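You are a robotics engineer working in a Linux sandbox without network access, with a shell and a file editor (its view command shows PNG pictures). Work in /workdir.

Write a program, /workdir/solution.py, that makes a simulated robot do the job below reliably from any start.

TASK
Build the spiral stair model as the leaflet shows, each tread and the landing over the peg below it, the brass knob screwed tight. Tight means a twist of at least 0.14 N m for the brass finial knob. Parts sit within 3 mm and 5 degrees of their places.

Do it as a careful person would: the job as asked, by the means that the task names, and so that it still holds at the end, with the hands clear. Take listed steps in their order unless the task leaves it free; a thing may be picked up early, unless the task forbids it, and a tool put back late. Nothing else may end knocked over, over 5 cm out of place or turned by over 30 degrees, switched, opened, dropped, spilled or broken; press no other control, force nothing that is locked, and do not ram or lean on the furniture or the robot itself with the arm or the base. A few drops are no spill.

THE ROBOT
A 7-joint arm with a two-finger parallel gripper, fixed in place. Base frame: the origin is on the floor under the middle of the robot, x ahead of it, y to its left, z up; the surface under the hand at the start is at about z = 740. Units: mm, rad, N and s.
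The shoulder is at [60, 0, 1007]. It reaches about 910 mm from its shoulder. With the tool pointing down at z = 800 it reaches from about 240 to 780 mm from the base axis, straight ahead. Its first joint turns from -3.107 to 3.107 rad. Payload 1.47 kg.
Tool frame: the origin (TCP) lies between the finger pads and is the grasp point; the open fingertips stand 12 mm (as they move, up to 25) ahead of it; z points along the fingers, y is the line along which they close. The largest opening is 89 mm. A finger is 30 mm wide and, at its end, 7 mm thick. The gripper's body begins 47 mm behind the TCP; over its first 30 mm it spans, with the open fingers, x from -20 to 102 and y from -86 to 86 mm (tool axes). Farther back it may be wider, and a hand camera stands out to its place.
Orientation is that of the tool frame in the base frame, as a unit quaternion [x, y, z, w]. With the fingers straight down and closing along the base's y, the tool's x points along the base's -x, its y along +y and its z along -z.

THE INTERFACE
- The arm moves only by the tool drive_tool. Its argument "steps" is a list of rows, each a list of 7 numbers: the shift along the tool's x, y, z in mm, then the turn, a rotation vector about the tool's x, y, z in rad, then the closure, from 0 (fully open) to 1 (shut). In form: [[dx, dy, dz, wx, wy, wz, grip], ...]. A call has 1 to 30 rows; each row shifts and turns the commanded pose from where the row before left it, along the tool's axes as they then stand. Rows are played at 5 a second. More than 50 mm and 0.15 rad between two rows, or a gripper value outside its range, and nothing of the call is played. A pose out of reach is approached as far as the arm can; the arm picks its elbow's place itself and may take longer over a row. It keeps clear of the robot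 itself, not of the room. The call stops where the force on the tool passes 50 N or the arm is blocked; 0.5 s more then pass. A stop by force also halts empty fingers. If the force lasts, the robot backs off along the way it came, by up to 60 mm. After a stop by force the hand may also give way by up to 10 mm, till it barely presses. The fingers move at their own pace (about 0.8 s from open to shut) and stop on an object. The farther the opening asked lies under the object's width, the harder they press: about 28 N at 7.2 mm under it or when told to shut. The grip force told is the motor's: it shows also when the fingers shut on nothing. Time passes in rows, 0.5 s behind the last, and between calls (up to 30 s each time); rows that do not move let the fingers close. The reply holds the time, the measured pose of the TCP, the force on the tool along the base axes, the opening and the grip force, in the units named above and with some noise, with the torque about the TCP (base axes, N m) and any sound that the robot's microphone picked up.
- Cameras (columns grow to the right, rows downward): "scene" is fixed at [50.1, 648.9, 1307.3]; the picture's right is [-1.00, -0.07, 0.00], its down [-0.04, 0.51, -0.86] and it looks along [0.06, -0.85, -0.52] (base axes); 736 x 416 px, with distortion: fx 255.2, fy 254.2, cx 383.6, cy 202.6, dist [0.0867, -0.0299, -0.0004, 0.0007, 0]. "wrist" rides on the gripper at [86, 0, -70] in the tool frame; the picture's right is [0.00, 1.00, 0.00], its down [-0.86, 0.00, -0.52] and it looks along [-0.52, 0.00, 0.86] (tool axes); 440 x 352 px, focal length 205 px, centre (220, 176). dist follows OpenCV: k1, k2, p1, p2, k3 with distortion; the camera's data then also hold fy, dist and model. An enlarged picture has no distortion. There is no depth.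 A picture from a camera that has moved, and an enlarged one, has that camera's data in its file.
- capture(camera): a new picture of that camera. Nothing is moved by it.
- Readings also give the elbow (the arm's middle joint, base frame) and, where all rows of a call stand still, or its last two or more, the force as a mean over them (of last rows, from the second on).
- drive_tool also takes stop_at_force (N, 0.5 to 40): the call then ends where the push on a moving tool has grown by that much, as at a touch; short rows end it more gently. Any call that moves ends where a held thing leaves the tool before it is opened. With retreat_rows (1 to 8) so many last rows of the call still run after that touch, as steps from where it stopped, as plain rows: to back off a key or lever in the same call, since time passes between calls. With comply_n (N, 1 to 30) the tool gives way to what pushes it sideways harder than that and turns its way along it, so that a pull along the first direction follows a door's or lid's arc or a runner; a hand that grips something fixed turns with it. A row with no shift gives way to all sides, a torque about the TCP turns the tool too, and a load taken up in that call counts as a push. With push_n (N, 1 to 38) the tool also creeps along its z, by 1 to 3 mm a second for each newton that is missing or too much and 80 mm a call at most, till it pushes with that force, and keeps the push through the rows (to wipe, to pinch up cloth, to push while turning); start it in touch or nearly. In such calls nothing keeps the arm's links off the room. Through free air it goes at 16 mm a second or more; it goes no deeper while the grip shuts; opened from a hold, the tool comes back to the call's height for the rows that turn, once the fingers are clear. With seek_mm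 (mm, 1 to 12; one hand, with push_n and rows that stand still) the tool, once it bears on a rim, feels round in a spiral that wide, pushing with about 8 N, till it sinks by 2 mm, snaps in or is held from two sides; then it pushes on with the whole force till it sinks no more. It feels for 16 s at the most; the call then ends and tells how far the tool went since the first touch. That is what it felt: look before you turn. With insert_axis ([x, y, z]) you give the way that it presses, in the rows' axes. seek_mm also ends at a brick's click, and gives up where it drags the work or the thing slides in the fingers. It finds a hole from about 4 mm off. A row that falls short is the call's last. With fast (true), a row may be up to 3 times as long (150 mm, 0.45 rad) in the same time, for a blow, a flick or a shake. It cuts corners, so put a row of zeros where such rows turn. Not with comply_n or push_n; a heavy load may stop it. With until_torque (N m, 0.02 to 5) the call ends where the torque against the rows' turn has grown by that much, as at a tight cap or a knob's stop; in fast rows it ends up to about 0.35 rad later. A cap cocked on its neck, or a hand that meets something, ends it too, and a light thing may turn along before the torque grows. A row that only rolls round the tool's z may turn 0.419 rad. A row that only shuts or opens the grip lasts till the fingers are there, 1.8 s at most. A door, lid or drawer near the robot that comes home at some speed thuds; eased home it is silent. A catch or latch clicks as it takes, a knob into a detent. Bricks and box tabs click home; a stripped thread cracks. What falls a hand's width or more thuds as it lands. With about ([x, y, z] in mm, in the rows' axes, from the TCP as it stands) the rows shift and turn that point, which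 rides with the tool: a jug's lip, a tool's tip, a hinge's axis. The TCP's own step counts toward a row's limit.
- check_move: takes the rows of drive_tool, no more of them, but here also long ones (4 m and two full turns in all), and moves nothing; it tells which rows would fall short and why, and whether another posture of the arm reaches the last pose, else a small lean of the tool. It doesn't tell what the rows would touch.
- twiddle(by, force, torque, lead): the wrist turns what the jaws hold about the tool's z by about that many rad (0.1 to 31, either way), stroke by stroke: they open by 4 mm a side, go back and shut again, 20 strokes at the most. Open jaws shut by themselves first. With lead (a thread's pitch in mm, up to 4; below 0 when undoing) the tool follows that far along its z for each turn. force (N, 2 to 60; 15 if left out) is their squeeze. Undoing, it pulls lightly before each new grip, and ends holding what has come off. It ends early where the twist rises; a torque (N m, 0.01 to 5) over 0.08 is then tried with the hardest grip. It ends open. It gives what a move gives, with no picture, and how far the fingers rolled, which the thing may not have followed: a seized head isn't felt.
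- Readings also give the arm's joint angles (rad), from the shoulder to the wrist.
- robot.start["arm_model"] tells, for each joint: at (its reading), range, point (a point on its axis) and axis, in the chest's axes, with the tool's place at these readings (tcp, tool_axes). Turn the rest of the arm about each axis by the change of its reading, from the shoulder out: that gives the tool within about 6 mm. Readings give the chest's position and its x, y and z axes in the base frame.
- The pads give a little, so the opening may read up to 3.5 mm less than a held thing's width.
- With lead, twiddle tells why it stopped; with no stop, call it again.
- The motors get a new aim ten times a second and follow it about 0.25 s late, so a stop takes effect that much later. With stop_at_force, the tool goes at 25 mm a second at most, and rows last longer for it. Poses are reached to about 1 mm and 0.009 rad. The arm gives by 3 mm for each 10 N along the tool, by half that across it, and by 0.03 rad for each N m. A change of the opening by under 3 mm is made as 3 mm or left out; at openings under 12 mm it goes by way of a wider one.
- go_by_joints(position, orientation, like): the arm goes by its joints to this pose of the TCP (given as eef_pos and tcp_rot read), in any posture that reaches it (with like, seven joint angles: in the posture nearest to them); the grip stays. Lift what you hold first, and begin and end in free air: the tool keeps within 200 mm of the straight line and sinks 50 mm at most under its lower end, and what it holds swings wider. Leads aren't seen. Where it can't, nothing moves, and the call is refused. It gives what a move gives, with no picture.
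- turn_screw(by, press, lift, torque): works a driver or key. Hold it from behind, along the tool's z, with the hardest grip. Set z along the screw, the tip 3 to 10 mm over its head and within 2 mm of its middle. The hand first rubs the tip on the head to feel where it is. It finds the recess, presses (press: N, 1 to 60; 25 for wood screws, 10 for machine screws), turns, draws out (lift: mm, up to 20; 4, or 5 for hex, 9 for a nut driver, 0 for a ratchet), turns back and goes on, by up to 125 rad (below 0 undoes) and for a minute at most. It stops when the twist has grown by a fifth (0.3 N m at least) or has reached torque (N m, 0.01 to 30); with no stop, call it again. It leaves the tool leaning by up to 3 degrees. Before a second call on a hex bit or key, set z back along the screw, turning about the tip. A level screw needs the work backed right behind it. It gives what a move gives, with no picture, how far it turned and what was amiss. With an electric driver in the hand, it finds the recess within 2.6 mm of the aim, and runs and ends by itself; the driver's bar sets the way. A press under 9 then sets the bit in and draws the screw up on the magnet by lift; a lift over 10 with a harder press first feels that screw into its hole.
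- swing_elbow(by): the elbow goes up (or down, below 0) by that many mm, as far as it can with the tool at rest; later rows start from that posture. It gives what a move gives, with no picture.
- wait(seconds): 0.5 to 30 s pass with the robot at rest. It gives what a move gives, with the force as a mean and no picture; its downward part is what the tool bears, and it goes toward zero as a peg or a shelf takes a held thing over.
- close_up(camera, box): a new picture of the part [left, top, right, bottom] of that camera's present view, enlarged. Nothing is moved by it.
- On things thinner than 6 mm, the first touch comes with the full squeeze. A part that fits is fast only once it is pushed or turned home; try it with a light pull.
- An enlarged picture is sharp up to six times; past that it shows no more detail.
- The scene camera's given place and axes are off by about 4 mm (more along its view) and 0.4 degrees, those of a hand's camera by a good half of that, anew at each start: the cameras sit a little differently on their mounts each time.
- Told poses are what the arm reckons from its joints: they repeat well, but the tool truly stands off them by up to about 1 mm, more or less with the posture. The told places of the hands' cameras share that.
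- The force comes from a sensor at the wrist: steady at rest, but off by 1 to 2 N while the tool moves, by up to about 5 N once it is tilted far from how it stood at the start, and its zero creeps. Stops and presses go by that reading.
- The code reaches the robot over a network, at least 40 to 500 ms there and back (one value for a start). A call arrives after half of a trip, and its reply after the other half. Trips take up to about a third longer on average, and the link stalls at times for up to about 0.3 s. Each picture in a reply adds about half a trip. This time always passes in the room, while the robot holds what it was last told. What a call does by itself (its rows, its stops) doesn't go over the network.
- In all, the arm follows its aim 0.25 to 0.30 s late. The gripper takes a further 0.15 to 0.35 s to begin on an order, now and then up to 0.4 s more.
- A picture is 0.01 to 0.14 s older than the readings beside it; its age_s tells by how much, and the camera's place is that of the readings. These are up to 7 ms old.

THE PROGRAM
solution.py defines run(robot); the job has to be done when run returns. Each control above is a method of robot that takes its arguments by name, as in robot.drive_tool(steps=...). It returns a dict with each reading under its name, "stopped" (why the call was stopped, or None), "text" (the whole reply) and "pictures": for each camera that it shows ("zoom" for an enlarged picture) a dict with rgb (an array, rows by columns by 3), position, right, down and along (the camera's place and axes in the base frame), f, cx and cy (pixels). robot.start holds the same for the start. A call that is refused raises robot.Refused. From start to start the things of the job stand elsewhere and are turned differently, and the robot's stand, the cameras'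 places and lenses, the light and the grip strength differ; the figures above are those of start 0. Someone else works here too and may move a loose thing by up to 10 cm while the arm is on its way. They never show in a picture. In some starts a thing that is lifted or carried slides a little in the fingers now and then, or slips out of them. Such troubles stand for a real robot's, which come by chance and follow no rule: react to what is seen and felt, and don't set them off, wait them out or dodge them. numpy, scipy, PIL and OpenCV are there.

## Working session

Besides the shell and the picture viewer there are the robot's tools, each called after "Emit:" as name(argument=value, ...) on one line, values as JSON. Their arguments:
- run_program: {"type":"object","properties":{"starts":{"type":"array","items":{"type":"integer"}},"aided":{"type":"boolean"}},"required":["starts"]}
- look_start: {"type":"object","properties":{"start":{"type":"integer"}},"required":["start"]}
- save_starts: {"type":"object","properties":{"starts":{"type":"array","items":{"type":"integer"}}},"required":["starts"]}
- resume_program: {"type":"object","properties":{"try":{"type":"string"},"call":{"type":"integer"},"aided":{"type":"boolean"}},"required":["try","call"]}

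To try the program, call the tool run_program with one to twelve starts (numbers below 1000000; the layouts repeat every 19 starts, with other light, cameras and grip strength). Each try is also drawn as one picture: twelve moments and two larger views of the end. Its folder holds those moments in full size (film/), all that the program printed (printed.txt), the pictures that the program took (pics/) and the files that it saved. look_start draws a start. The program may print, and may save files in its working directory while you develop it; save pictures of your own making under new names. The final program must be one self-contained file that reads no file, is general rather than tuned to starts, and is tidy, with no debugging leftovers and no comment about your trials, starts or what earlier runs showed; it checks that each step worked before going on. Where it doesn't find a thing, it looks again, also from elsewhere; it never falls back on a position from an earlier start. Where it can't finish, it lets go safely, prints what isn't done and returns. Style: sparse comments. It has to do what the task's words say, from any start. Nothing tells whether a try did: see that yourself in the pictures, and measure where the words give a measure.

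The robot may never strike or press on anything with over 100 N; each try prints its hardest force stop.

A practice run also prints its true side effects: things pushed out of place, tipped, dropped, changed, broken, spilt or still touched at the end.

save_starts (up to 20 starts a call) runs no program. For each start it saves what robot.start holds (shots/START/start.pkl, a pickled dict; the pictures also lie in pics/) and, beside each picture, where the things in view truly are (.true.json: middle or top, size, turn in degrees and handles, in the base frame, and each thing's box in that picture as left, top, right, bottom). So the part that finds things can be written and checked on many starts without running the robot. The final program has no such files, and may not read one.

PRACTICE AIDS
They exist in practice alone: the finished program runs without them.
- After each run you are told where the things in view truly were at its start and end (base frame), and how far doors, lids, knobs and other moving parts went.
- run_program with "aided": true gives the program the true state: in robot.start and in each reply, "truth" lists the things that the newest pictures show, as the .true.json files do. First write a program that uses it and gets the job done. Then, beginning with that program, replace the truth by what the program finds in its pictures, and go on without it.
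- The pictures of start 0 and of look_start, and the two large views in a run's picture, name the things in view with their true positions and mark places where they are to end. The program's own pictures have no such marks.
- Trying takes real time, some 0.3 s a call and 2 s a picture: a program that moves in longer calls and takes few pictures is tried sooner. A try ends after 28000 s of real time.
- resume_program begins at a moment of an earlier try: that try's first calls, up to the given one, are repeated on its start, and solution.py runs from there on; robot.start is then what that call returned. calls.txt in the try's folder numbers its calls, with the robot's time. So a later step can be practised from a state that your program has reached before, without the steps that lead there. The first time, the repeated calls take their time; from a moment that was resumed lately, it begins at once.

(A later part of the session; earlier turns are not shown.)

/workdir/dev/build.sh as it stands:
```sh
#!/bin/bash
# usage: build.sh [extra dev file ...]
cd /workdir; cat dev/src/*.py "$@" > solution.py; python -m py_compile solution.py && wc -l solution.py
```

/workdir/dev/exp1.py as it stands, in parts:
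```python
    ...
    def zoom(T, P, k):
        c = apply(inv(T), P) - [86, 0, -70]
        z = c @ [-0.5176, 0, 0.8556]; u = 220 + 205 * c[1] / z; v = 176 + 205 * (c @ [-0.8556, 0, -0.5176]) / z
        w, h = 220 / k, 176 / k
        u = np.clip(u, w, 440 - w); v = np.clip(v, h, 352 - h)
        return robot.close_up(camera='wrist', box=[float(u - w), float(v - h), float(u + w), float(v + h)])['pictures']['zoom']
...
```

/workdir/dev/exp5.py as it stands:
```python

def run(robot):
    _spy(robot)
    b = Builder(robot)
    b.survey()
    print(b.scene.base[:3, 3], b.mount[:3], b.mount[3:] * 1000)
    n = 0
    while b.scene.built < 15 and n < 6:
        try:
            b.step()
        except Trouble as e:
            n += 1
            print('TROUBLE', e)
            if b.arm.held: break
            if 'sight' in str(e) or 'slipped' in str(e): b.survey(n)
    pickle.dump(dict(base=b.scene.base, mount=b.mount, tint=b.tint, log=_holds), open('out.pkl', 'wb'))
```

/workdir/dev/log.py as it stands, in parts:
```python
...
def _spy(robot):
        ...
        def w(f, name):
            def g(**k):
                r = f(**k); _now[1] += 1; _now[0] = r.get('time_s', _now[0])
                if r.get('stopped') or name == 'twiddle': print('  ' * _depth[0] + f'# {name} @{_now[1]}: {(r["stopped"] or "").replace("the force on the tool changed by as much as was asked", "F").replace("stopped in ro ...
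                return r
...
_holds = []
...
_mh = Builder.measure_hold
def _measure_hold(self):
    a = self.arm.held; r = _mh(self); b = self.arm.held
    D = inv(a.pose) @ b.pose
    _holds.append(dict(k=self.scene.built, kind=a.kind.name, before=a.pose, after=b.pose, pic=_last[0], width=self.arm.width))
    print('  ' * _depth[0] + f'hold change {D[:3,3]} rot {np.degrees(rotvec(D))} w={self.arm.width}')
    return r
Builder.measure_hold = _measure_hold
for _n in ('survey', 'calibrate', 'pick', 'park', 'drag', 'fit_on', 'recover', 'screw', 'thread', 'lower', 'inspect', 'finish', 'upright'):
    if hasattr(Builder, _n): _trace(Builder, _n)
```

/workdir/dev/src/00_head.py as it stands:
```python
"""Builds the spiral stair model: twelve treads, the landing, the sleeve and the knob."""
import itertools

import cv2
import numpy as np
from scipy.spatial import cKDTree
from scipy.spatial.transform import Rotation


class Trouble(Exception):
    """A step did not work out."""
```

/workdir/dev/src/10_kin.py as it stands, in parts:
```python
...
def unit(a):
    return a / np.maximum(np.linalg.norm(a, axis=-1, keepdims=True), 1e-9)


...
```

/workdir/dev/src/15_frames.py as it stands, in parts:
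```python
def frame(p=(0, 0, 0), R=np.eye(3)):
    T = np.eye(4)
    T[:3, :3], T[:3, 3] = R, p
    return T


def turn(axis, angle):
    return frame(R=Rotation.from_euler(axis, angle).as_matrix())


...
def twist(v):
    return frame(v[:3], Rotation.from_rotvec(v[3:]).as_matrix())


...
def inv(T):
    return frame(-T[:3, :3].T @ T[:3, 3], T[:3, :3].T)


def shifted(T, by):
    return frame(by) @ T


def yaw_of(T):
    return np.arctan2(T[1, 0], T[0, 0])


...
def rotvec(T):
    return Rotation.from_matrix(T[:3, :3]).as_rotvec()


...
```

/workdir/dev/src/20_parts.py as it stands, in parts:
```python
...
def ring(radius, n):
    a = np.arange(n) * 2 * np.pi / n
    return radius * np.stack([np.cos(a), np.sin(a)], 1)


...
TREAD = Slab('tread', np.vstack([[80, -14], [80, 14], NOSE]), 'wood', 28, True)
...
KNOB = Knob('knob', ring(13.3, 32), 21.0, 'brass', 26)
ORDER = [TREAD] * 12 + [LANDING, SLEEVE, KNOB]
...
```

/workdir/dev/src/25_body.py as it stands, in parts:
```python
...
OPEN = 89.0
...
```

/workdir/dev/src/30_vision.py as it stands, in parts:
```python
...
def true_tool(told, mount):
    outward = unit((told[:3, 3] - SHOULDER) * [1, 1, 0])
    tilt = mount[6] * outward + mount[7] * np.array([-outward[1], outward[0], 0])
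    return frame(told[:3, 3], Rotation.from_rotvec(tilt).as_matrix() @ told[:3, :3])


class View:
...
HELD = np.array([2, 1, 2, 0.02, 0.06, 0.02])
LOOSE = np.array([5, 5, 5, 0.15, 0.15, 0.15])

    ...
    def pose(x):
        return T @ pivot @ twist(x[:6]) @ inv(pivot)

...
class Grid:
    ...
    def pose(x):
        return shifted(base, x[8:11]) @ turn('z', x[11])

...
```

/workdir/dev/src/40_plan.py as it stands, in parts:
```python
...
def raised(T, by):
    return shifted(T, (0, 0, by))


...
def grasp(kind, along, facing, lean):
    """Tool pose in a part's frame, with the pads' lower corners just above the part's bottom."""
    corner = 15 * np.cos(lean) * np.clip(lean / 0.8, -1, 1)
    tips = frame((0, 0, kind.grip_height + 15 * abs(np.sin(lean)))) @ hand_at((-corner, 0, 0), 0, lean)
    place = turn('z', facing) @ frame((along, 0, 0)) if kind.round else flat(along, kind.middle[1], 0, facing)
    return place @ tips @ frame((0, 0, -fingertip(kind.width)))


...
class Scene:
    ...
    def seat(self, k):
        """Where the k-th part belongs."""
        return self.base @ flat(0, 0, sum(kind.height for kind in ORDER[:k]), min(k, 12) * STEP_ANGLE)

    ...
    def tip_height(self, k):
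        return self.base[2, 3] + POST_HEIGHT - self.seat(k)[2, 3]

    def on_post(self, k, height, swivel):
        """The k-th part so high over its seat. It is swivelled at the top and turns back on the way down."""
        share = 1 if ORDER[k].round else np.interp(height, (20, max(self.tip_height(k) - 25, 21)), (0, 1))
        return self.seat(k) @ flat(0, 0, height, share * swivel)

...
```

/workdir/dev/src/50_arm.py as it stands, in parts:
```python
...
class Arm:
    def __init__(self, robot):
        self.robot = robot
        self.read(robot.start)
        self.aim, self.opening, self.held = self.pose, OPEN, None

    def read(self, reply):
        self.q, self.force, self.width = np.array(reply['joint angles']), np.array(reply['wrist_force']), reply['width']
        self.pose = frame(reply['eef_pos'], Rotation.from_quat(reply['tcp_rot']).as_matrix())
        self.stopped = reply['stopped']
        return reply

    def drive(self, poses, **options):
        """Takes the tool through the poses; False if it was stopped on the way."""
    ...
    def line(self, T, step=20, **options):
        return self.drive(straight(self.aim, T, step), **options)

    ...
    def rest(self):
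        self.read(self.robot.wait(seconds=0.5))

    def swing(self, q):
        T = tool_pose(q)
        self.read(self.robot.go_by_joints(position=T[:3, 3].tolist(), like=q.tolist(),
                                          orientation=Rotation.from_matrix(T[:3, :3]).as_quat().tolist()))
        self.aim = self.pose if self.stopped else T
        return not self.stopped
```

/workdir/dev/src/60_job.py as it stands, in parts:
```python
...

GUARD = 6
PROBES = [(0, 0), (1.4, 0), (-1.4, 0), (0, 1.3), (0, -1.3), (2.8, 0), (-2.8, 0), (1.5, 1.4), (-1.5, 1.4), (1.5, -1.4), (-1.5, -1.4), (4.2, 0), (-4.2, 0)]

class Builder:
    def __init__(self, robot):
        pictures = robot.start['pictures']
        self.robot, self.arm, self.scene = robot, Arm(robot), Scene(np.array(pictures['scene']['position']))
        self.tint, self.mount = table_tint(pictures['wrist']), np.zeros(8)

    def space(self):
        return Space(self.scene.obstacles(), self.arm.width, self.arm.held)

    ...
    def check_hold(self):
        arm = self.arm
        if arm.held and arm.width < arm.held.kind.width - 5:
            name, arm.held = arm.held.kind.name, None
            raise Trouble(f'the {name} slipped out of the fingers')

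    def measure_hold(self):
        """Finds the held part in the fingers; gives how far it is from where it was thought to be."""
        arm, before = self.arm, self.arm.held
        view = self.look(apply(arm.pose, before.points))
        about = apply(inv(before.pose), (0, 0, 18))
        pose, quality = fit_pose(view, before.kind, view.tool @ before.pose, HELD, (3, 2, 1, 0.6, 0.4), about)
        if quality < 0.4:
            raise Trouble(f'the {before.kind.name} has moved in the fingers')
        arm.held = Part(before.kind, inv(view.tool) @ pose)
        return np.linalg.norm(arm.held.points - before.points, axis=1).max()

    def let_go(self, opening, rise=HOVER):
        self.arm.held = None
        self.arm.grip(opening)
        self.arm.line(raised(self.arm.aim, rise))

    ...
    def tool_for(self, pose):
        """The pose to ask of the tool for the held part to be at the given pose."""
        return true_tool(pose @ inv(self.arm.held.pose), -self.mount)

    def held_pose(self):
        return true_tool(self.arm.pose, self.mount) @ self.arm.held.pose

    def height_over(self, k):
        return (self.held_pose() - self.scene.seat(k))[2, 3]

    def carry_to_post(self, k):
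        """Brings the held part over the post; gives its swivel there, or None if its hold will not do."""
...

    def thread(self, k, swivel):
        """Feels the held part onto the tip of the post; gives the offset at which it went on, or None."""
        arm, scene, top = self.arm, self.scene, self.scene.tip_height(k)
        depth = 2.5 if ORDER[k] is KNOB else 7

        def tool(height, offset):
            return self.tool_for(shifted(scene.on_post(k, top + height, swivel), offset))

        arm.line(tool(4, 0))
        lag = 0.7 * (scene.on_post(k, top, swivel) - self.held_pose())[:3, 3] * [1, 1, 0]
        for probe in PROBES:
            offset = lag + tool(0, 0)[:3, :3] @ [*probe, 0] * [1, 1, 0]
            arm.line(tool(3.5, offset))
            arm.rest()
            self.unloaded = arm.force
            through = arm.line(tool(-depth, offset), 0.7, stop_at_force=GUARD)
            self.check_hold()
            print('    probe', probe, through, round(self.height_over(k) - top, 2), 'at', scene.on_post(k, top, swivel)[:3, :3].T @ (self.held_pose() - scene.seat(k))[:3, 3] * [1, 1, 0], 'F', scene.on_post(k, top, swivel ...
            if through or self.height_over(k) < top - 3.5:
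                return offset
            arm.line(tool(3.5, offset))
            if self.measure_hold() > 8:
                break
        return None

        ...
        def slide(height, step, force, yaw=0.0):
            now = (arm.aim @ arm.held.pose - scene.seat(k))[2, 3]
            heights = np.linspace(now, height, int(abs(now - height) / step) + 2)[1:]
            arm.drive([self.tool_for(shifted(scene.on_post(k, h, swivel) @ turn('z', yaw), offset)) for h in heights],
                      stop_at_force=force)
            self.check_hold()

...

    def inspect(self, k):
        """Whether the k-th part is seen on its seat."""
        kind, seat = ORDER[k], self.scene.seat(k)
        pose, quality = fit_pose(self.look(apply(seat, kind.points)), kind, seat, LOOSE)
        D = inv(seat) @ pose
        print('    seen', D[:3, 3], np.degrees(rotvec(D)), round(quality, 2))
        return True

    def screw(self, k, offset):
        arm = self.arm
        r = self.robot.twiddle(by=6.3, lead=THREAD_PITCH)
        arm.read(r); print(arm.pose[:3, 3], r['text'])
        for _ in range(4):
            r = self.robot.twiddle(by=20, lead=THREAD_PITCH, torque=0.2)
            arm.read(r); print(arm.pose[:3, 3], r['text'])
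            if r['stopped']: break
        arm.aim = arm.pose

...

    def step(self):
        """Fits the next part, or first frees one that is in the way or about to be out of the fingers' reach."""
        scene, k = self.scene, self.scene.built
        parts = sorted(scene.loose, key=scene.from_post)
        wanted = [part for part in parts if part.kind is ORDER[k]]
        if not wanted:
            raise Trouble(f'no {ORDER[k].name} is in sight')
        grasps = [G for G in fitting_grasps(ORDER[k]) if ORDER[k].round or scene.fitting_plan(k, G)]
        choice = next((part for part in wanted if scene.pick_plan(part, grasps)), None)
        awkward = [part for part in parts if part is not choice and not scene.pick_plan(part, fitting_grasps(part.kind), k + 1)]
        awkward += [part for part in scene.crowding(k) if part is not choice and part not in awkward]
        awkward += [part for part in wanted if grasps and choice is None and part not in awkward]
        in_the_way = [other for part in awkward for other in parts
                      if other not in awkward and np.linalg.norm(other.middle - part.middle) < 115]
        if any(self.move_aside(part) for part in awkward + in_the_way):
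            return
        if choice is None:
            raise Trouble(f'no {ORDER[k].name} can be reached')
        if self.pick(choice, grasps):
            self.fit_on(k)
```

View /workdir/pics/m.png

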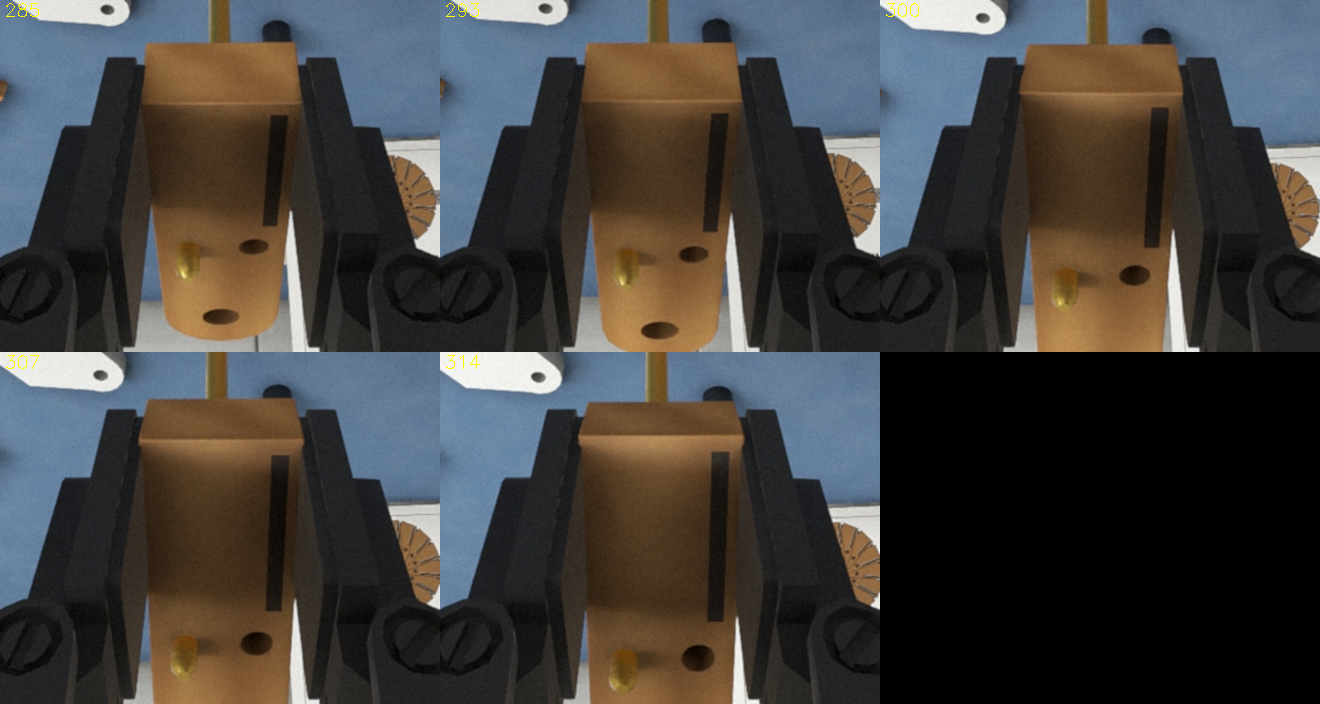

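```bash
cd /workdir; cat > dev/exp6.py <<'E'

def run(robot):
    arm = Arm(robot); arm.opening = 0
    r = robot.wait(seconds=0.5); arm.read(r); F0 = arm.force; M0 = np.array(r['ft_torque'])
    T0 = arm.pose; R = turn('z', np.pi)[:3, :3]
    hole = inv(grasp(TREAD, 68, 0, np.radians(8)))
    H0 = T0 @ hole
    def at(): return R.T @ (arm.pose @ hole - H0)[:3, 3]
    def go(x, y, z):
        arm.line(shifted(T0, R @ [x, y, z]), 2); arm.rest(); return R.T @ (arm.force - F0)
    for z in (1.5, 5):
        for d in ((1, 0), (-1, 0), (0, 1), (0, -1)):
            go(0, 0, z); out = []
            for s in np.arange(0.5, 4.1, 0.5):
                F = go(s * d[0], s * d[1], z); f = F[:2] @ d
                out.append(f'{at()[:2] @ d:.2f}:{f:.1f}')
                if f < -3: break
            print('z', z, d, ' '.join(out))
    for y in (-0.7, 0, 0.7):
        for x in (-0.5, 0, 0.5, 1, 1.5, 2):
            go(x, y, 1.5); out = []
            for z in (-0.7, -1.5, -2.3, -3.1, -4):
                F = go(x, y, z)
                if F[2] > 1.8: break
            print(x, y, z, at(), F)
            go(x, y, 1.5)
E
dev/build.sh dev/log.py dev/exp6.py
```

```text
1399 solution.py
```

Emit:
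resume_program(try="015_start9", call=241)

```text
start 9: the program ran to its end; ended at 757 s after 287 calls; force stops 0; side effects: stair tread8 is still touched; picture: runs/017_start9/film.png
truly, at the start (base frame, mm): stair tread middle [454.0, 34.0, 751.0], turned -148.0 degrees; stair tread middle [444.0, 183.0, 751.0], turned 111.0 degrees; stair tread middle [382.0, 336.0, 751.0], turned 61.0 degrees; stair tread middle [374.0, -49.0, 751.0], turned 86.0 degrees; stair tread middle [562.0, 240.0, 751.0], turned 84.0 degrees; stair tread middle [670.0, -93.0, 751.0], turned -178.0 degrees; stair tread middle [536.0, 354.0, 751.0], turned 48.0 degrees; stair tread middle [823.0, -96.0, 751.0], turned 142.0 degrees; stair tread middle [737.0, 283.0, 751.0], turned 154.0 degrees; stair tread middle [780.0, 57.0, 751.0], turned 90.0 degrees; stair tread middle [676.0, 181.0, 751.0], turned 104.0 degrees; stair tread middle [487.0, -157.0, 751.0], turned -84.0 degrees; stair landing middle [686.0, 25.0, 747.0], turned -141.0 degrees; newel sleeve middle [745.0, 138.0, 754.0], turned 90.0 degrees; brass finial knob middle [684.0, 401.0, 750.0], turned 60.0 degrees
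truly, at the end (base frame, mm): stair tread middle [609.0, 133.0, 794.0], turned 84.0 degrees; stair tread middle [560.0, 152.0, 765.0], turned 127.0 degrees; stair tread middle [382.0, 336.0, 751.0], turned 61.0 degrees; stair tread middle [374.0, -49.0, 751.0], turned 86.0 degrees; stair tread middle [622.0, 128.0, 780.0], turned 59.0 degrees; stair tread middle [575.0, 113.0, 824.0], turned 157.0 degrees; stair tread middle [536.0, 354.0, 751.0], turned 48.0 degrees; stair tread middle [823.0, -96.0, 751.0], turned 142.0 degrees; stair tread middle [573.0, 100.0, 991.0], turned 179.0 degrees; stair tread middle [583.0, 124.0, 809.0], turned 133.0 degrees; stair tread middle [632.0, 119.0, 765.0], turned 36.0 degrees; stair tread middle [487.0, -157.0, 751.0], turned -84.0 degrees; stair landing middle [694.0, -3.0, 747.0], turned -141.0 degrees; newel sleeve middle [745.0, 138.0, 754.0], turned 90.0 degrees; brass finial knob middle [604.0, 329.0, 750.0], turned 60.0 degrees
z 1.5 (1, 0) -0.20:0.1 -0.20:-0.1 1.40:-0.2 1.40:-0.0 1.38:-2.6 1.48:-5.7
z 1.5 (-1, 0) 0.24:-1.9 0.34:-3.9
z 1.5 (0, 1) 0.50:0.0 0.40:0.3 0.40:-1.9 0.43:-2.1 0.53:-2.4 0.50:-3.4
z 1.5 (0, -1) 0.40:-0.1 0.83:-0.7 0.76:-2.1 0.76:-2.0 0.86:-2.7 1.23:-3.8
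z 5 (1, 0) 0.00:0.2 0.70:0.1 0.70:0.1 1.24:-2.2 1.18:-3.4
z 5 (-1, 0) 0.14:-1.8 0.14:-1.8 0.18:-3.8
z 5 (0, 1) -0.30:0.7 0.37:-0.3 0.37:-0.2 0.33:-2.0 0.43:-2.1 0.37:-3.1
z 5 (0, -1) 0.63:-0.9 0.70:-0.9 0.96:-2.4 1.16:-3.5
-0.5 -0.7 -3.1 [-0.21 -1.   -0.53] [5.5 1.  3.3]
0 -0.7 -2.3 [-0.42 -1.03 -0.52] [0.2 0.2 2. ]
0.5 -0.7 -2.3 [-0.02 -0.73 -0.62] [0.5 0.8 2.3]
1 -0.7 -2.3 [-0.02 -1.03 -0.62] [0.2 0.5 2.4]
1.5 -0.7 -4 [ 0.7 -0.7 -3. ] [0.1 0.5 0.1]
2 -0.7 -4 [ 0.8 -0.7 -3.4] [0.1 0.5 0.3]
-0.5 0 -3.1 [-0.22 -0.63 -0.62] [5.9 0.5 3.4]
0 0 -2.3 [-0.2  -0.73 -0.8 ] [5.  0.2 2. ]
0.5 0 -2.3 [-0.16 -0.63 -0.76] [3.3 0.7 2.4]
1 0 -2.3 [-0.18 -0.2  -0.68] [0.9 0.4 2.6]
1.5 0 -3.1 [-0.18 -0.4  -0.78] [0.8 0.5 2.9]
2 0 -2.3 [-0.38 -0.3  -0.58] [0.8 0.  3. ]
-0.5 0.7 -0.7 [-0.18  0.03 -0.27] [7.1 0.  2. ]
0 0.7 -2.3 [-0.4  -0.13 -0.7 ] [7.2 0.9 3.2]
0.5 0.7 -3.1 [-0.42 -0.03 -0.62] [5.9 0.8 3.3]
1 0.7 -3.1 [-0.32 -0.13 -0.92] [6.6 0.4 3.3]
1.5 0.7 -2.3 [-0.22 -0.2  -0.83] [0.8 0.2 2.5]
2 0.7 -2.3 [-0.48 -0.2  -0.68] [1.4 0.3 2.4]
```

```bash
cd /workdir; cat > dev/exp6.py <<'E'

def run(robot):
    arm = Arm(robot); arm.opening = 0
    arm.line(raised(arm.aim, 30)); arm.rest()
    T0 = arm.aim
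    def at(): return (arm.pose - T0)[:3, 3]
    for d in np.eye(3):
        out = []
        for s in list(np.arange(0.4, 4.1, 0.4)) + list(np.arange(3.6, -0.1, -0.4)):
            arm.drive([shifted(T0, s * d)]); out.append(f'{s:.1f}:{at() @ d:.1f}')
        print(d, ' '.join(out), at())
    for n, size in ((1, 3), (1, 6), (1, 12), (4, 12), (12, 12)):
        out = []
        for d in np.vstack([np.eye(3), -np.eye(3)]):
            arm.drive([shifted(T0, size * d)]); arm.drive([shifted(T0, size * d * (1 - (i + 1) / n)) for i in range(n)])
            out.append(str(at().round(1)))
        print(n, size, ' '.join(out))
    out = []
    for x in np.arange(0, 2.1, 0.25):
        arm.drive([shifted(T0, (x, 0, 4)), shifted(T0, (x, 0, 0))]); out.append(f'{x}:{at().round(1)}')
    print(' '.join(out))
    for i in range(3): robot.wait(seconds=2); arm.rest(); print(at())
E
dev/build.sh dev/log.py dev/exp6.py
```

```text
1395 solution.py
```

Emit:
resume_program(try="015_start9", call=241)

```text
start 9: the program ran to its end; ended at 595 s after 137 calls; force stops 0; side effects: stair tread8 is still touched; picture: runs/018_start9/film.png
truly, at the start (base frame, mm): stair tread middle [454.0, 34.0, 751.0], turned -148.0 degrees; stair tread middle [444.0, 183.0, 751.0], turned 111.0 degrees; stair tread middle [382.0, 336.0, 751.0], turned 61.0 degrees; stair tread middle [374.0, -49.0, 751.0], turned 86.0 degrees; stair tread middle [562.0, 240.0, 751.0], turned 84.0 degrees; stair tread middle [670.0, -93.0, 751.0], turned -178.0 degrees; stair tread middle [536.0, 354.0, 751.0], turned 48.0 degrees; stair tread middle [823.0, -96.0, 751.0], turned 142.0 degrees; stair tread middle [737.0, 283.0, 751.0], turned 154.0 degrees; stair tread middle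 [780.0, 57.0, 751.0], turned 90.0 degrees; stair tread middle [676.0, 181.0, 751.0], turned 104.0 degrees; stair tread middle [487.0, -157.0, 751.0], turned -84.0 degrees; stair landing middle [686.0, 25.0, 747.0], turned -141.0 degrees; newel sleeve middle [745.0, 138.0, 754.0], turned 90.0 degrees; brass finial knob middle [684.0, 401.0, 750.0], turned 60.0 degrees
truly, at the end (base frame, mm): stair tread middle [609.0, 133.0, 794.0], turned 84.0 degrees; stair tread middle [560.0, 152.0, 765.0], turned 127.0 degrees; stair tread middle [382.0, 336.0, 751.0], turned 61.0 degrees; stair tread middle [374.0, -49.0, 751.0], turned 86.0 degrees; stair tread middle [622.0, 128.0, 780.0], turned 59.0 degrees; stair tread middle [575.0, 113.0, 824.0], turned 157.0 degrees; stair tread middle [536.0, 354.0, 751.0], turned 48.0 degrees; stair tread middle [823.0, -96.0, 751.0], turned 142.0 degrees; stair tread middle [575.0, 100.0, 1019.0], turned 179.0 degrees; stair tread middle [583.0, 124.0, 809.0], turned 133.0 degrees; stair tread middle [632.0, 119.0, 765.0], turned 36.0 degrees; stair tread middle [487.0, -157.0, 751.0], turned -84.0 degrees; stair landing middle [694.0, -3.0, 747.0], turned -141.0 degrees; newel sleeve middle [745.0, 138.0, 754.0], turned 90.0 degrees; brass finial knob middle [604.0, 329.0, 750.0], turned 60.0 degrees
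[1. 0. 0.] 0.4:0.3 0.8:1.3 1.2:1.2 1.6:1.2 2.0:2.5 2.4:2.4 2.8:3.2 3.2:3.2 3.6:3.2 4.0:4.4 3.6:4.4 3.2:3.3 2.8:3.3 2.4:2.3 2.0:2.3 1.6:2.3 1.2:1.2 0.8:1.3 0.4:0.1 0.0:0.2 [0.2 0.1 0.8]
[0. 1. 0.] 0.4:0.1 0.8:1.3 1.2:1.1 1.6:2.0 2.0:1.9 2.4:1.9 2.8:3.1 3.2:2.9 3.6:4.1 4.0:4.0 3.6:4.0 3.2:3.1 2.8:3.2 2.4:3.2 2.0:1.8 1.6:2.0 1.2:1.3 0.8:1.1 0.4:1.1 0.0:-0.1 [ 0.5 -0.1  0.4]
[0. 0. 1.] 0.4:0.7 0.8:1.3 1.2:1.2 1.6:2.1 2.0:2.0 2.4:3.0 2.8:3.0 3.2:4.1 3.6:4.1 4.0:4.7 3.6:4.1 3.2:4.0 2.8:4.0 2.4:2.8 2.0:2.9 1.6:1.9 1.2:1.9 0.8:1.9 0.4:0.6 0.0:0.7 [ 0.4 -0.1  0.7]
1 3 [-0.4 -0.6  0.5] [-0.4  0.4  0.3] [ 0.1 -0.3  0.8] [ 0.  -0.3  0.8] [-0.2  0.2  0.2] [0.  0.  0.8]
1 6 [0.2 0.1 0.4] [ 0.  -0.6  0.2] [0.2 0.  0.3] [-0.1 -0.3  0.4] [0.3 0.  0.2] [0.1 0.2 0.6]
1 12 [-0.3  0.1  0.3] [-0.3  0.1  0.4] [0.1 0.1 0.5] [0.3 0.2 0.8] [ 0.4 -0.1  0.4] [-0.1 -0.5  0.7]
4 12 [0.5 0.9 0.8] [-0.1 -0.1  0.4] [ 0.3  0.1 -0.3] [-0.1  0.   0.7] [-0.1 -0.2  0.3] [0.6 0.  0.6]
12 12 [-0.2 -0.1 -0.2] [ 0.3 -0.2 -0.2] [ 0.5  0.3 -0.1] [0.8 0.  0.2] [0.4 0.  0.5] [ 0.3 -0.1  0.6]
0.0:[ 0.3 -0.1  0.4] 0.25:[ 0.2 -0.1  0.5] 0.5:[ 1.  -0.1  0.3] 0.75:[ 0.9 -0.1  0.6] 1.0:[1.5 0.  0.6] 1.25:[1.4 0.1 0.1] 1.5:[1.6 0.1 0.4] 1.75:[2.8 0.3 0. ] 2.0:[2.6 0.2 0. ]
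[2.5 0.2 0.1]
[2.5 0.2 0.1]
[2.5 0.2 0.1]
```

```bash
cd /workdir; cat > dev/exp6.py <<'E'

def run(robot):
    arm = Arm(robot); arm.opening = 0
    arm.line(raised(arm.aim, 20)); arm.rest()
    T0 = shifted(arm.aim, (4, 0, 0))
    rng = np.random.default_rng(1)
    def sync():
        E = []
        for i in range(12):
            arm.drive([shifted(T0, rng.uniform(-3, 3, 3))]); E.append([*(arm.pose - arm.aim)[:3, 3], *1000 * rotvec(inv(arm.aim) @ arm.pose)])
        return np.mean(E, 0), np.std(E, 0)
    m, s = sync(); print(m, s)
    for i in range(7):
        arm.aim = shifted(arm.aim, m[:3]) @ twist([0, 0, 0, *m[3:] / 1000])
        arm.line(raised(T0, -6))
        ok = arm.line(raised(T0, -18), 0.7, stop_at_force=3)
        print(ok, 'pose-aim at stop', np.array([*(arm.pose - arm.aim)[:3, 3], *1000 * rotvec(inv(arm.aim) @ arm.pose)]), arm.force)
        arm.line(T0)
        m, s = sync(); print('   mean later          ', m)
E
dev/build.sh dev/log.py dev/exp6.py
```

```text
1392 solution.py
```

Emit:
resume_program(try="015_start9", call=241)

```text
start 9: the program ran to its end; ended at 569 s after 119 calls; force stops 0; side effects: stair tread8 is still touched; picture: runs/019_start9/film.png
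truly, at the start (base frame, mm): stair tread middle [454.0, 34.0, 751.0], turned -148.0 degrees; stair tread middle [444.0, 183.0, 751.0], turned 111.0 degrees; stair tread middle [382.0, 336.0, 751.0], turned 61.0 degrees; stair tread middle [374.0, -49.0, 751.0], turned 86.0 degrees; stair tread middle [562.0, 240.0, 751.0], turned 84.0 degrees; stair tread middle [670.0, -93.0, 751.0], turned -178.0 degrees; stair tread middle [536.0, 354.0, 751.0], turned 48.0 degrees; stair tread middle [823.0, -96.0, 751.0], turned 142.0 degrees; stair tread middle [737.0, 283.0, 751.0], turned 154.0 degrees; stair tread middle [780.0, 57.0, 751.0], turned 90.0 degrees; stair tread middle [676.0, 181.0, 751.0], turned 104.0 degrees; stair tread middle [487.0, -157.0, 751.0], turned -84.0 degrees; stair landing middle [686.0, 25.0, 747.0], turned -141.0 degrees; newel sleeve middle [745.0, 138.0, 754.0], turned 90.0 degrees; brass finial knob middle [684.0, 401.0, 750.0], turned 60.0 degrees
truly, at the end (base frame, mm): stair tread middle [609.0, 133.0, 794.0], turned 84.0 degrees; stair tread middle [560.0, 152.0, 765.0], turned 127.0 degrees; stair tread middle [382.0, 336.0, 751.0], turned 61.0 degrees; stair tread middle [374.0, -49.0, 751.0], turned 86.0 degrees; stair tread middle [622.0, 128.0, 780.0], turned 59.0 degrees; stair tread middle [575.0, 113.0, 824.0], turned 157.0 degrees; stair tread middle [536.0, 354.0, 751.0], turned 48.0 degrees; stair tread middle [823.0, -96.0, 751.0], turned 142.0 degrees; stair tread middle [579.0, 101.0, 1012.0], turned 179.0 degrees; stair tread middle [583.0, 124.0, 809.0], turned 133.0 degrees; stair tread middle [632.0, 119.0, 765.0], turned 36.0 degrees; stair tread middle [487.0, -157.0, 751.0], turned -84.0 degrees; stair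 landing middle [694.0, -3.0, 747.0], turned -141.0 degrees; newel sleeve middle [745.0, 138.0, 754.0], turned 90.0 degrees; brass finial knob middle [604.0, 329.0, 750.0], turned 60.0 degrees
[ 0.42  0.21  0.5  -0.67 -0.33  0.04] [0.28 0.26 0.31 0.94 0.75 0.06]
False pose-aim at stop [ 0.1   0.3   0.03 -2.03 -6.11  0.14] [ 0.3 -0.5  0. ]
   mean later           [-0.34  0.06  0.07 -0.01 -1.5  -0.  ]
False pose-aim at stop [ 0.4   0.   -0.03 -0.05 -8.12  0.  ] [ 0.3 -0.8  0.2]
   mean later           [-0.02 -0.06 -0.15 -0.33  2.33 -7.49]
False pose-aim at stop [ 0.   -0.2   0.    1.96 -6.14 -0.13] [ 0.6 -0.3 -0.1]
   mean later           [-0.27 -0.14  0.09  2.05 -4.01  1.02]
False pose-aim at stop [ 0.5  -0.2   0.07 -5.82  4.02  2.41] [ 0.6 -0.6  1. ]
   mean later           [ 0.06 -0.04 -0.2  -5.79  4.36  2.91]
False pose-aim at stop [  0.3    0.1   -0.07   2.07 -10.13   1.86] [0.3 0.  0.3]
   mean later           [ 0.23  0.18 -0.14  2.07 -0.01  1.03]
False pose-aim at stop [ 0.2  -0.4  -0.03  4.11 -2.02  1.72] [ 0.3 -0.5  0.7]
   mean later           [-0.23 -0.04  0.01  2.43 -0.18  1.34]
False pose-aim at stop [-0.3   0.4   0.03  3.94 -8.14 -0.27] [ 0.2 -0.5  0.3]
   mean later           [-0.17  0.   -0.12 -4.18  1.85  2.29]
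```

```bash
cd /workdir; python - <<'E'
p='dev/src/50_arm.py'; s=open(p).read()
s=s.replace('''    def swing(self, q):''','''    def settle(self):
        """Rests unloaded: notes the force's zero, and corrects the aim for what stops have made of it."""
        self.rest()
        self.zero, self.aim = self.force, frame((0.6 * self.aim + 0.4 * self.pose)[:3, 3], self.pose[:3, :3])

    def load(self):
        return self.force - self.zero

    def swing(self, q):''')
s=s.replace("self.aim, self.opening, self.held = self.pose, OPEN, None","self.aim, self.zero, self.opening, self.held = self.pose, self.force, OPEN, None")
open(p,'w').write(s)

p='dev/src/30_vision.py'; s=open(p).read()
s=s.replace("LOOSE = np.array","PIVOTED = np.array([1e-3, 1e-3, 1e-3, 1e-5, 0.1, 1e-5])\nLOOSE = np.array")
open(p,'w').write(s)

p='dev/src/60_job.py'; s=open(p).read()
s=s.replace("def measure_hold(self):","def measure_hold(self, prior=HELD):").replace("view.tool @ before.pose, HELD,","view.tool @ before.pose, prior,")
a=s.index("GUARD = 6"); b=s.index("class Builder")
s=s[:a]+'''GENTLE = 3.2
PROBES = sorted(((x + 0.6 * (row % 2), 1.1 * row, 0) for x in np.arange(-4.8, 4.3, 1.2) for row in range(-2, 3)),
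                key=lambda probe: np.hypot(probe[0], 2 * probe[1]))[:25]


'''+s[b:]
a=s.index("    def thread("); b=s.index("    def inspect(")
s=s[:a]+'''    def slide(self, fit, height, step, force=None):
        """Moves the held part along the post to a height over its seat; False if it was stopped."""
        k, arm = self.scene.built, self.arm
        now = (arm.aim @ arm.held.pose - self.scene.seat(k))[2, 3]
        poses = [self.tool_for(shifted(self.scene.on_post(k, h, fit.swivel) @ turn('z', fit.yaw), fit.offset))
                 for h in np.linspace(now, height, int(abs(now - height) / step) + 2)[1:]]
        arrived = arm.drive(poses, **({'stop_at_force': force} if force else {}))
        self.check_hold()
        return arrived

    def off_centre(self, k):
        return (self.held_pose() - self.scene.seat(k))[:3, 3] * [1, 1, 0]

    def thread(self, k, fit):
        """Feels the held part onto the tip of the post; False if its hole is not found."""
        arm, top = self.arm, self.scene.tip_height(k)
        axes = turn('z', yaw_of(arm.pose))[:3, :3]
        for probe in PROBES:
            fit.offset = axes @ probe
            for _ in range(3):
                self.slide(fit, top + 3, 10)
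                arm.settle()
                through = self.slide(fit, top - 5.5, 0.7, GENTLE)
                print('    probe', axes.T @ fit.offset, through, round(self.height_over(k) - top, 2), 'at', axes.T @ self.off_centre(k), 'F', axes.T @ arm.load())
                if self.height_over(k) < top - 3.3:
                    return True
                self.slide(fit, self.height_over(k) - 0.8, 1)
                arm.rest()
                push = arm.load() * [1, 1, 0]
                print('      pressed', round(self.height_over(k) - top, 2), axes.T @ arm.load())
                self.slide(fit, top + 3, 10)
                if np.linalg.norm(push) < 1:
                    break
                fit.offset = fit.offset + 0.9 * unit(push)
            if not ORDER[k].round:
                self.measure_hold(PIVOTED)
        return False

    def centre(self, k, fit):
        """Feels for the walls of the hole round the post, and goes midway between them."""
        arm, height = self.arm, self.scene.tip_height(k) - 5.5
        for axis in turn('z', yaw_of(arm.pose))[:2, :3] * [[1, -1, 1], [-1, 1, 1]]:
            start, walls = fit.offset, []
            for side in (axis, -axis):
                for reach in np.arange(0.9, 4.6, 0.9):
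                    fit.offset = start + reach * side
                    self.slide(fit, height, 10)
                    if arm.load() @ side < -1.6:
                        break
                else:
                    return False
                walls.append(self.off_centre(k) @ axis)
            fit.offset = start + (np.mean(walls) - start @ axis) * axis
            print('    walls', np.array(walls))
        self.slide(fit, height, 10)
        return True

    def pass_shoulder(self, k, fit):
        """Below its thread the post widens by a step on which the rim of the hole can catch."""
        top, middle = self.scene.tip_height(k), fit.offset
        for jog in 0.3 * ring(1, 5)[np.arange(12) * 2 % 5]:
            through = self.slide(fit, top - 15, 0.7, GENTLE)
            print('    shoulder', through, round(self.height_over(k) - top, 2), self.off_centre(k) - middle, self.arm.load())
            if self.height_over(k) < top - 13:
                fit.offset = middle
                return True
            fit.offset = middle - 0.5 * (self.off_centre(k) - middle) + [*jog, 0]
            self.slide(fit, top - 6.5, 10)
            if not ORDER[k].round:
                self.measure_hold(PIVOTED)
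        return False

    def lower(self, k, fit):
        """Takes the held part down the post and onto its seat; False if it stays above it."""
        arm = self.arm
        for _ in range(12):
            arrived = self.slide(fit, max(self.height_over(k) - 70, 11), 4, 6)
            arm.rest()
            load = arm.load()
            print('    load', round(self.height_over(k)), self.held_pose()[:3, :3].T @ load)
            if np.linalg.norm(load[:2]) > 1.5:
                fit.offset = fit.offset + np.clip(load * [0.12, 0.12, 0], -0.6, 0.6)
            if (load[2] > 1.5 or not arrived) and not ORDER[k].round:
                self.measure_hold(PIVOTED)
            if self.height_over(k) < 13:
                break
        else:
            return False
        for yaw in np.radians([0, 0, 1.8, -1.8, 3.6, -3.6]):
            if yaw:
                self.slide(fit, 11, 3, 8)
                fit.yaw = yaw
                self.slide(fit, 11, 3, 8)
            self.slide(fit, -2.5, 0.7, 4)
            print('    seat', round(self.height_over(k), 2), arm.stopped is not None, arm.load())
            if self.height_over(k) < 3:
                return True
        return False

'''+s[b:]
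a=s.index("    def screw("); b=s.index("    def step(")
s=s[:a]+'''    def screw(self, k, fit):
        arm = self.arm
        self.slide(fit, self.scene.tip_height(k) + 3, 10)
        arm.settle()
        self.slide(fit, self.scene.tip_height(k) - 5, 0.7, GENTLE)
        print('    knob touches at', self.height_over(k) - self.scene.tip_height(k), arm.load())
        raise SystemExit

    def fit_on(self, k):
        swivel = self.carry_to_post(k)
        if swivel is None:
            raise Trouble(f'the {ORDER[k].name} cannot go onto the post as it is held')
        fit = SimpleNamespace(swivel=swivel, offset=np.zeros(3), yaw=0.0)
        if ORDER[k] is KNOB:
            self.screw(k, fit)
        if not (self.thread(k, fit) and self.centre(k, fit)):
            raise Trouble(f'the {ORDER[k].name} did not go onto the post')
        _holds.append(dict(k=k, true=inv(true_tool(self.tool_for(shifted(self.scene.on_post(k, 300, swivel), fit.offset)), self.mount)) @ self.scene.on_post(k, 300, swivel), offset=fit.offset, yaw=yaw_of(self.arm.pose)))
        if not (self.pass_shoulder(k, fit) and self.lower(k, fit)):
            raise Trouble(f'the {ORDER[k].name} did not go down onto its seat')
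        self.let_go(ORDER[k].width + 8)
        self.inspect(k)
        self.scene.built += 1

'''+s[b:]
open(p,'w').write(s)
p='dev/src/00_head.py'; s=open(p).read()
s=s.replace("import itertools\n","import itertools\nfrom types import SimpleNamespace\n"); open(p,'w').write(s)
p='dev/log.py'; s=open(p).read()
s=s.replace("def _measure_hold(self):\n    a = self.arm.held; r = _mh(self)","def _measure_hold(self, *args):\n    a = self.arm.held; r = _mh(self, *args)")
s=s.replace("'thread', 'lower', 'inspect', ","")
s=s.replace("if r.get('stopped') or name == 'twiddle'","if (r.get('stopped') and 'as much as was asked' not in r['stopped']) or name == 'twiddle'")
open(p,'w').write(s)
p='dev/exp5.py'; s=open(p).read()
s=s.replace("        except Trouble as e:","        except SystemExit:\n            break\n        except Trouble as e:")
s+="    print('\\n' * 60, 'built', b.scene.built)\n"
open(p,'w').write(s)
E
dev/build.sh dev/log.py dev/exp5.py
```

```text
1445 solution.py
```

Emit:
run_program(starts=[9])

```text
start 9: the program ran to its end; ended at 617 s after 364 calls; force stops 0; side effects: stair tread6 is still touched; picture: runs/020_start9/film.png
truly, at the start (base frame, mm): stair tread middle [454.0, 34.0, 751.0], turned -148.0 degrees; stair tread middle [444.0, 183.0, 751.0], turned 111.0 degrees; stair tread middle [382.0, 336.0, 751.0], turned 61.0 degrees; stair tread middle [374.0, -49.0, 751.0], turned 86.0 degrees; stair tread middle [562.0, 240.0, 751.0], turned 84.0 degrees; stair tread middle [670.0, -93.0, 751.0], turned -178.0 degrees; stair tread middle [536.0, 354.0, 751.0], turned 48.0 degrees; stair tread middle [823.0, -96.0, 751.0], turned 142.0 degrees; stair tread middle [737.0, 283.0, 751.0], turned 154.0 degrees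; stair tread middle [780.0, 57.0, 751.0], turned 90.0 degrees; stair tread middle [676.0, 181.0, 751.0], turned 104.0 degrees; stair tread middle [487.0, -157.0, 751.0], turned -84.0 degrees; stair landing middle [686.0, 25.0, 747.0], turned -141.0 degrees; newel sleeve middle [745.0, 138.0, 754.0], turned 90.0 degrees; brass finial knob middle [684.0, 401.0, 750.0], turned 60.0 degrees
truly, at the end (base frame, mm): stair tread middle [609.0, 133.0, 794.0], turned 83.0 degrees; stair tread middle [595.0, 131.0, 809.0], turned 108.0 degrees; stair tread middle [382.0, 336.0, 751.0], turned 61.0 degrees; stair tread middle [374.0, -49.0, 751.0], turned 86.0 degrees; stair tread middle [622.0, 128.0, 780.0], turned 59.0 degrees; stair tread middle [575.0, 113.0, 839.0], turned 158.0 degrees; stair tread middle [575.0, 88.0, 875.0], turned -160.0 degrees; stair tread middle [823.0, -96.0, 751.0], turned 142.0 degrees; stair tread middle [572.0, 100.0, 854.0], turned -179.0 degrees; stair tread middle [583.0, 124.0, 824.0], turned 133.0 degrees; stair tread middle [632.0, 119.0, 765.0], turned 35.0 degrees; stair tread middle [487.0, -157.0, 751.0], turned -84.0 degrees; stair landing middle [694.0, -3.0, 747.0], turned -141.0 degrees; newel sleeve middle [745.0, 138.0, 754.0], turned 90.0 degrees; brass finial knob middle [604.0, 328.0, 750.0], turned 60.0 degrees
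0.6 -0.4]
    load 87 [ 0.34  0.23 -0.1 ]
    load 16 [ 2.59 -0.86  0.51]
    load 10 [ 3.31 -1.1   0.91]
    seat 4.54 True [-0.7  1.1  0.6]
    seat 4.54 True [-0.9  1.2  0.3]
    seat 0.0 True [-0.2  1.   0.5]
    seen [-0.15  0.39  1.04] [-0.34  3.17  3.15] 0.91
> pick tread[669. -94.]/-178 [4] @244 412s
> fit_on 5 @252 431s
  hold change [-6.41 -0.06  0.93] rot [-0.34  0.88 -0.1 ] w=28.1
  hold change [-2.5   0.19 -1.19] rot [ 1.04 -1.12  0.07] w=28.1
  hold change [-0.22  0.15 -0.07] rot [ 0.63 -0.02 -0.01] w=28.1
  hold change [-0.15  0.12 -0.04] rot [ 0.36 -0.04 -0.01] w=28.1
    probe [ 0. -0.  0.] True -6.19 at [-0.38  0.1   0.  ] F [-0.54 -0.02  0.1 ]
    walls [-0.29 -1.79]
    walls [ 0.69 -0.36]
    shoulder False -10.33 [0.38 0.1  0.  ] [0.3 0.2 0.2]
  hold change [0.   0.01 0.01] rot [0.   0.01 0.  ] w=28.1
    shoulder True -14.56 [ 0.32 -0.05  0.  ] [ 0.3 -0.1  0.4]
    load 75 [-0.14 -0.17  0.3 ]
    load 12 [-0.6  -0.37  0.6 ]
    seat 5.8 True [0.1 0.  0.8]
    seat 5.83 True [0.3 0.  1.1]
    seat 0.07 True [1.1 0.1 0.3]
    seen [-0.3   0.24  1.15] [0.01 3.19 2.55] 0.89
> pick tread[737. 283.]/154 [4] @288 490s
> fit_on 6 @295 503s
  hold change [ 0.33 -0.24  0.17] rot [ 0.33 -0.11  0.25] w=28.1
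  hold change [0.27 0.03 0.04] rot [ 0.09 -0.11  0.01] w=28.1
    probe [ 0. -0.  0.] True -6.36 at [ 0.22 -0.07  0.  ] F [-0.1 -0.4  0. ]
    walls [ 0.96 -0.72]
    walls [ 0.67 -0.98]
    shoulder True -15.76 [-0.3   0.22  0.  ] [0.4 0.2 0.3]
    load 56 [-0.3  0.4  0. ]
    load 10 [-0.1  1.   0.2]
    seat 3.8 True [-0.3 -0.8 -0.1]
    seat 1.61 True [ 0.2 -0.9  1.8]
    seen [0.18 0.73 1.11] [ 1.88  2.45 -0.6 ] 0.94
> pick tread[536. 353.]/48 [4] @322 544s
> fit_on 7 @329 558s
  hold change [-0.36 -0.44 -0.16] rot [0.02 0.24 0.27] w=28.1
  hold change [ 1.02 -0.19  0.34] rot [-0.76 -0.09  0.06] w=28.1
    probe [0. 0. 0.] True -6.23 at [ 0.02 -0.43  0.  ] F [-0.25  0.43  0.3 ]
    walls [ 0.11 -1.4 ]
    walls [ 0.56 -0.89]
    shoulder True -15.47 [ 0.03 -0.14  0.  ] [ 0.3 -0.3  0.1]
    load 42 [-0.01 -0.76  0.3 ]
    load 10 [ 0.22 -0.97 -0.  ]
    seat 4.59 True [-1.   1.2  0.7]
    seat 4.48 True [-0.2  1.7  0.1]
    seat 4.68 True [-1.1  0.8  0.2]
    seat 5.42 True [-0.4  1.2  0.2]
    seat 6.17 True [-0.6  1.   0. ]
    seat 5.35 True [-0.8  1.6  0.8]
  ! fit_on: Trouble('the tread did not go down onto its seat')
TROUBLE the tread did not go down onto its seat




























































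 built 7
```

```bash
cd /workdir; grep -v '^$' runs/020_start9/printed.txt | cut -c1-130 | sed -n '14,95p'; python - <<'E'
import glob
z=sorted(glob.glob('/workdir/runs/020_start9/pics/*zoom.png')); print([f.split('/')[-1][:3] for f in z])
E
```

```text
  hold change [-0.08 -0.25  1.27] rot [0.34 0.16 0.21] w=28.1
  hold change [-1.45 -0.19 -0.6 ] rot [-0.29  0.33 -0.02] w=28.1
    probe [ 0. -0.  0.] True -5.04 at [-0.61 -0.12  0.  ] F [-2.33 -0.66  0.8 ]
    walls [-0.61 -1.82]
    walls [ 0.18 -1.34]
    shoulder True -14.72 [-0.07  0.29  0.  ] [0.4 0.1 0.3]
    load 149 [ 0.19 -0.26 -0.2 ]
    load 80 [ 0.11 -0.2  -0.3 ]
    load 11 [-0.06 -0.08 -0.  ]
    seat -0.52 True [ 0.5 -0.1  0.8]
    seen [-0.43  0.47 -0.17] [ 0.02  0.1  -0.45] 0.95
> pick tread[562. 239.]/84 [4] @98 164s
> fit_on 1 @104 175s
  hold change [-0.48  0.27  0.33] rot [ 0.17  0.33 -0.3 ] w=28.1
  hold change [-0.39 -0.03 -0.16] rot [0.07 0.11 0.  ] w=28.1
    probe [ 0. -0.  0.] True -5.79 at [ 0.06 -0.36  0.  ] F [-0.59 -0.57  0.1 ]
    walls [ 0.09 -1.19]
    walls [ 0.65 -1.15]
    shoulder True -14.77 [-0.12  0.59  0.  ] [-0.2 -0.3 -0.4]
    load 134 [-0.4  -0.12 -0.2 ]
    load 64 [-0.07 -0.27 -0.2 ]
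    load 12 [-0.43 -0.25  0.1 ]
    seat -0.11 False [-1.1 -0.7  3.5]
    seen [-0.1  -0.29 -0.1 ] [-0.17  0.19 -0.2 ] 0.95
> pick tread[453.  34.]/-148 [4] @131 220s
> fit_on 2 @139 237s
  hold change [-0.49 -0.03  0.64] rot [-0.56  0.07 -0.14] w=28.1
  hold change [-1.08  0.09 -0.5 ] rot [ 0.25  0.1  -0.09] w=28.1
    probe [0. 0. 0.] True -5.84 at [ 0.09 -0.16  0.  ] F [-0.31  0.07 -0.2 ]
    walls [ 0.13 -1.23]
    walls [ 0.37 -1.09]
    shoulder True -14.74 [-0.33  0.15  0.  ] [-0.3 -0.1 -0.1]
    load 119 [-0.17 -0.32 -0.1 ]
    load 50 [-0.09 -3.03  0.8 ]
    load 13 [ 0.37 -2.68  0.7 ]
    seat 0.03 False [ 1.6 -1.4  3.4]
    seen [-0.55 -0.04  0.91] [-2.12  2.56  1.7 ] 0.93
> pick tread[443. 183.]/111 [4] @166 284s
> fit_on 3 @172 295s
  hold change [-0.54 -0.    0.35] rot [ 0.2   0.26 -0.07] w=28.1
  hold change [0.02 0.02 0.01] rot [ 0.07 -0.02 -0.01] w=28.1
    probe [0. 0. 0.] True -6.09 at [ 0.17 -0.39  0.  ] F [-0.25 -0.13 -0.1 ]
    walls [ 0.33 -1.56]
    walls [ 0.24 -1.23]
    shoulder True -15.52 [0.1  0.11 0.  ] [ 0.  -0.5  0. ]
    load 102 [-0.35 -0.1   0.2 ]
    load 31 [2.69 0.17 0.71]
    load 10 [3.03 0.27 0.61]
    seat 5.08 True [-0.6  0.8  0.4]
    seat 4.97 True [-0.4  0.5  0.3]
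    seat 0.12 True [-0.2  0.1  1. ]
    seen [-0.25 -0.21  1.  ] [-0.75  2.64  2.43] 0.95
> pick tread[764.   0.]/90 [4] @203 347s
> fit_on 4 @211 361s
  hold change [ 0.56 -0.01  0.42] rot [-0.24  0.21 -0.11] w=28.1
  hold change [ 0.29 -0.01  0.09] rot [-0.03 -0.08  0.02] w=28.1
    probe [0. 0. 0.] True -5.24 at [ 0.17 -0.33  0.  ] F [ 0.35  0.09 -0.4 ]
    walls [ 0.36 -1.29]
    walls [ 0.76 -1.05]
    shoulder True -15.42 [0.19 0.37 0.  ] [-0.2  0.6 -0.4]
    load 87 [ 0.34  0.23 -0.1 ]
    load 16 [ 2.59 -0.86  0.51]
    load 10 [ 3.31 -1.1   0.91]
    seat 4.54 True [-0.7  1.1  0.6]
    seat 4.54 True [-0.9  1.2  0.3]
    seat 0.0 True [-0.2  1.   0.5]
    seen [-0.15  0.39  1.04] [-0.34  3.17  3.15] 0.91
> pick tread[669. -94.]/-178 [4] @244 412s
> fit_on 5 @252 431s
  hold change [-6.41 -0.06  0.93] rot [-0.34  0.88 -0.1 ] w=28.1
  hold change [-2.5   0.19 -1.19] rot [ 1.04 -1.12  0.07] w=28.1
  hold change [-0.22  0.15 -0.07] rot [ 0.63 -0.02 -0.01] w=28.1
  hold change [-0.15  0.12 -0.04] rot [ 0.36 -0.04 -0.01] w=28.1
    probe [ 0. -0.  0.] True -6.19 at [-0.38  0.1   0.  ] F [-0.54 -0.02  0.1 ]
    walls [-0.29 -1.79]
    walls [ 0.69 -0.36]
    shoulder False -10.33 [0.38 0.1  0.  ] [0.3 0.2 0.2]
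  hold change [0.   0.01 0.01] rot [0.   0.01 0.  ] w=28.1
    shoulder True -14.56 [ 0.32 -0.05  0.  ] [ 0.3 -0.1  0.4]
    load 75 [-0.14 -0.17  0.3 ]
    load 12 [-0.6  -0.37  0.6 ]
    seat 5.8 True [0.1 0.  0.8]
['012', '013', '015', '016', '018', '020', '022', '023', '025', '026', '029', '030', '033', '034', '088', '092', '121', '129', '132', '159', '169', '173', '198', '206', '209', '239', '249', '252', '283', '293', '297', '298', '300', '316', '331', '339', '342', '367', '375', '378']
```

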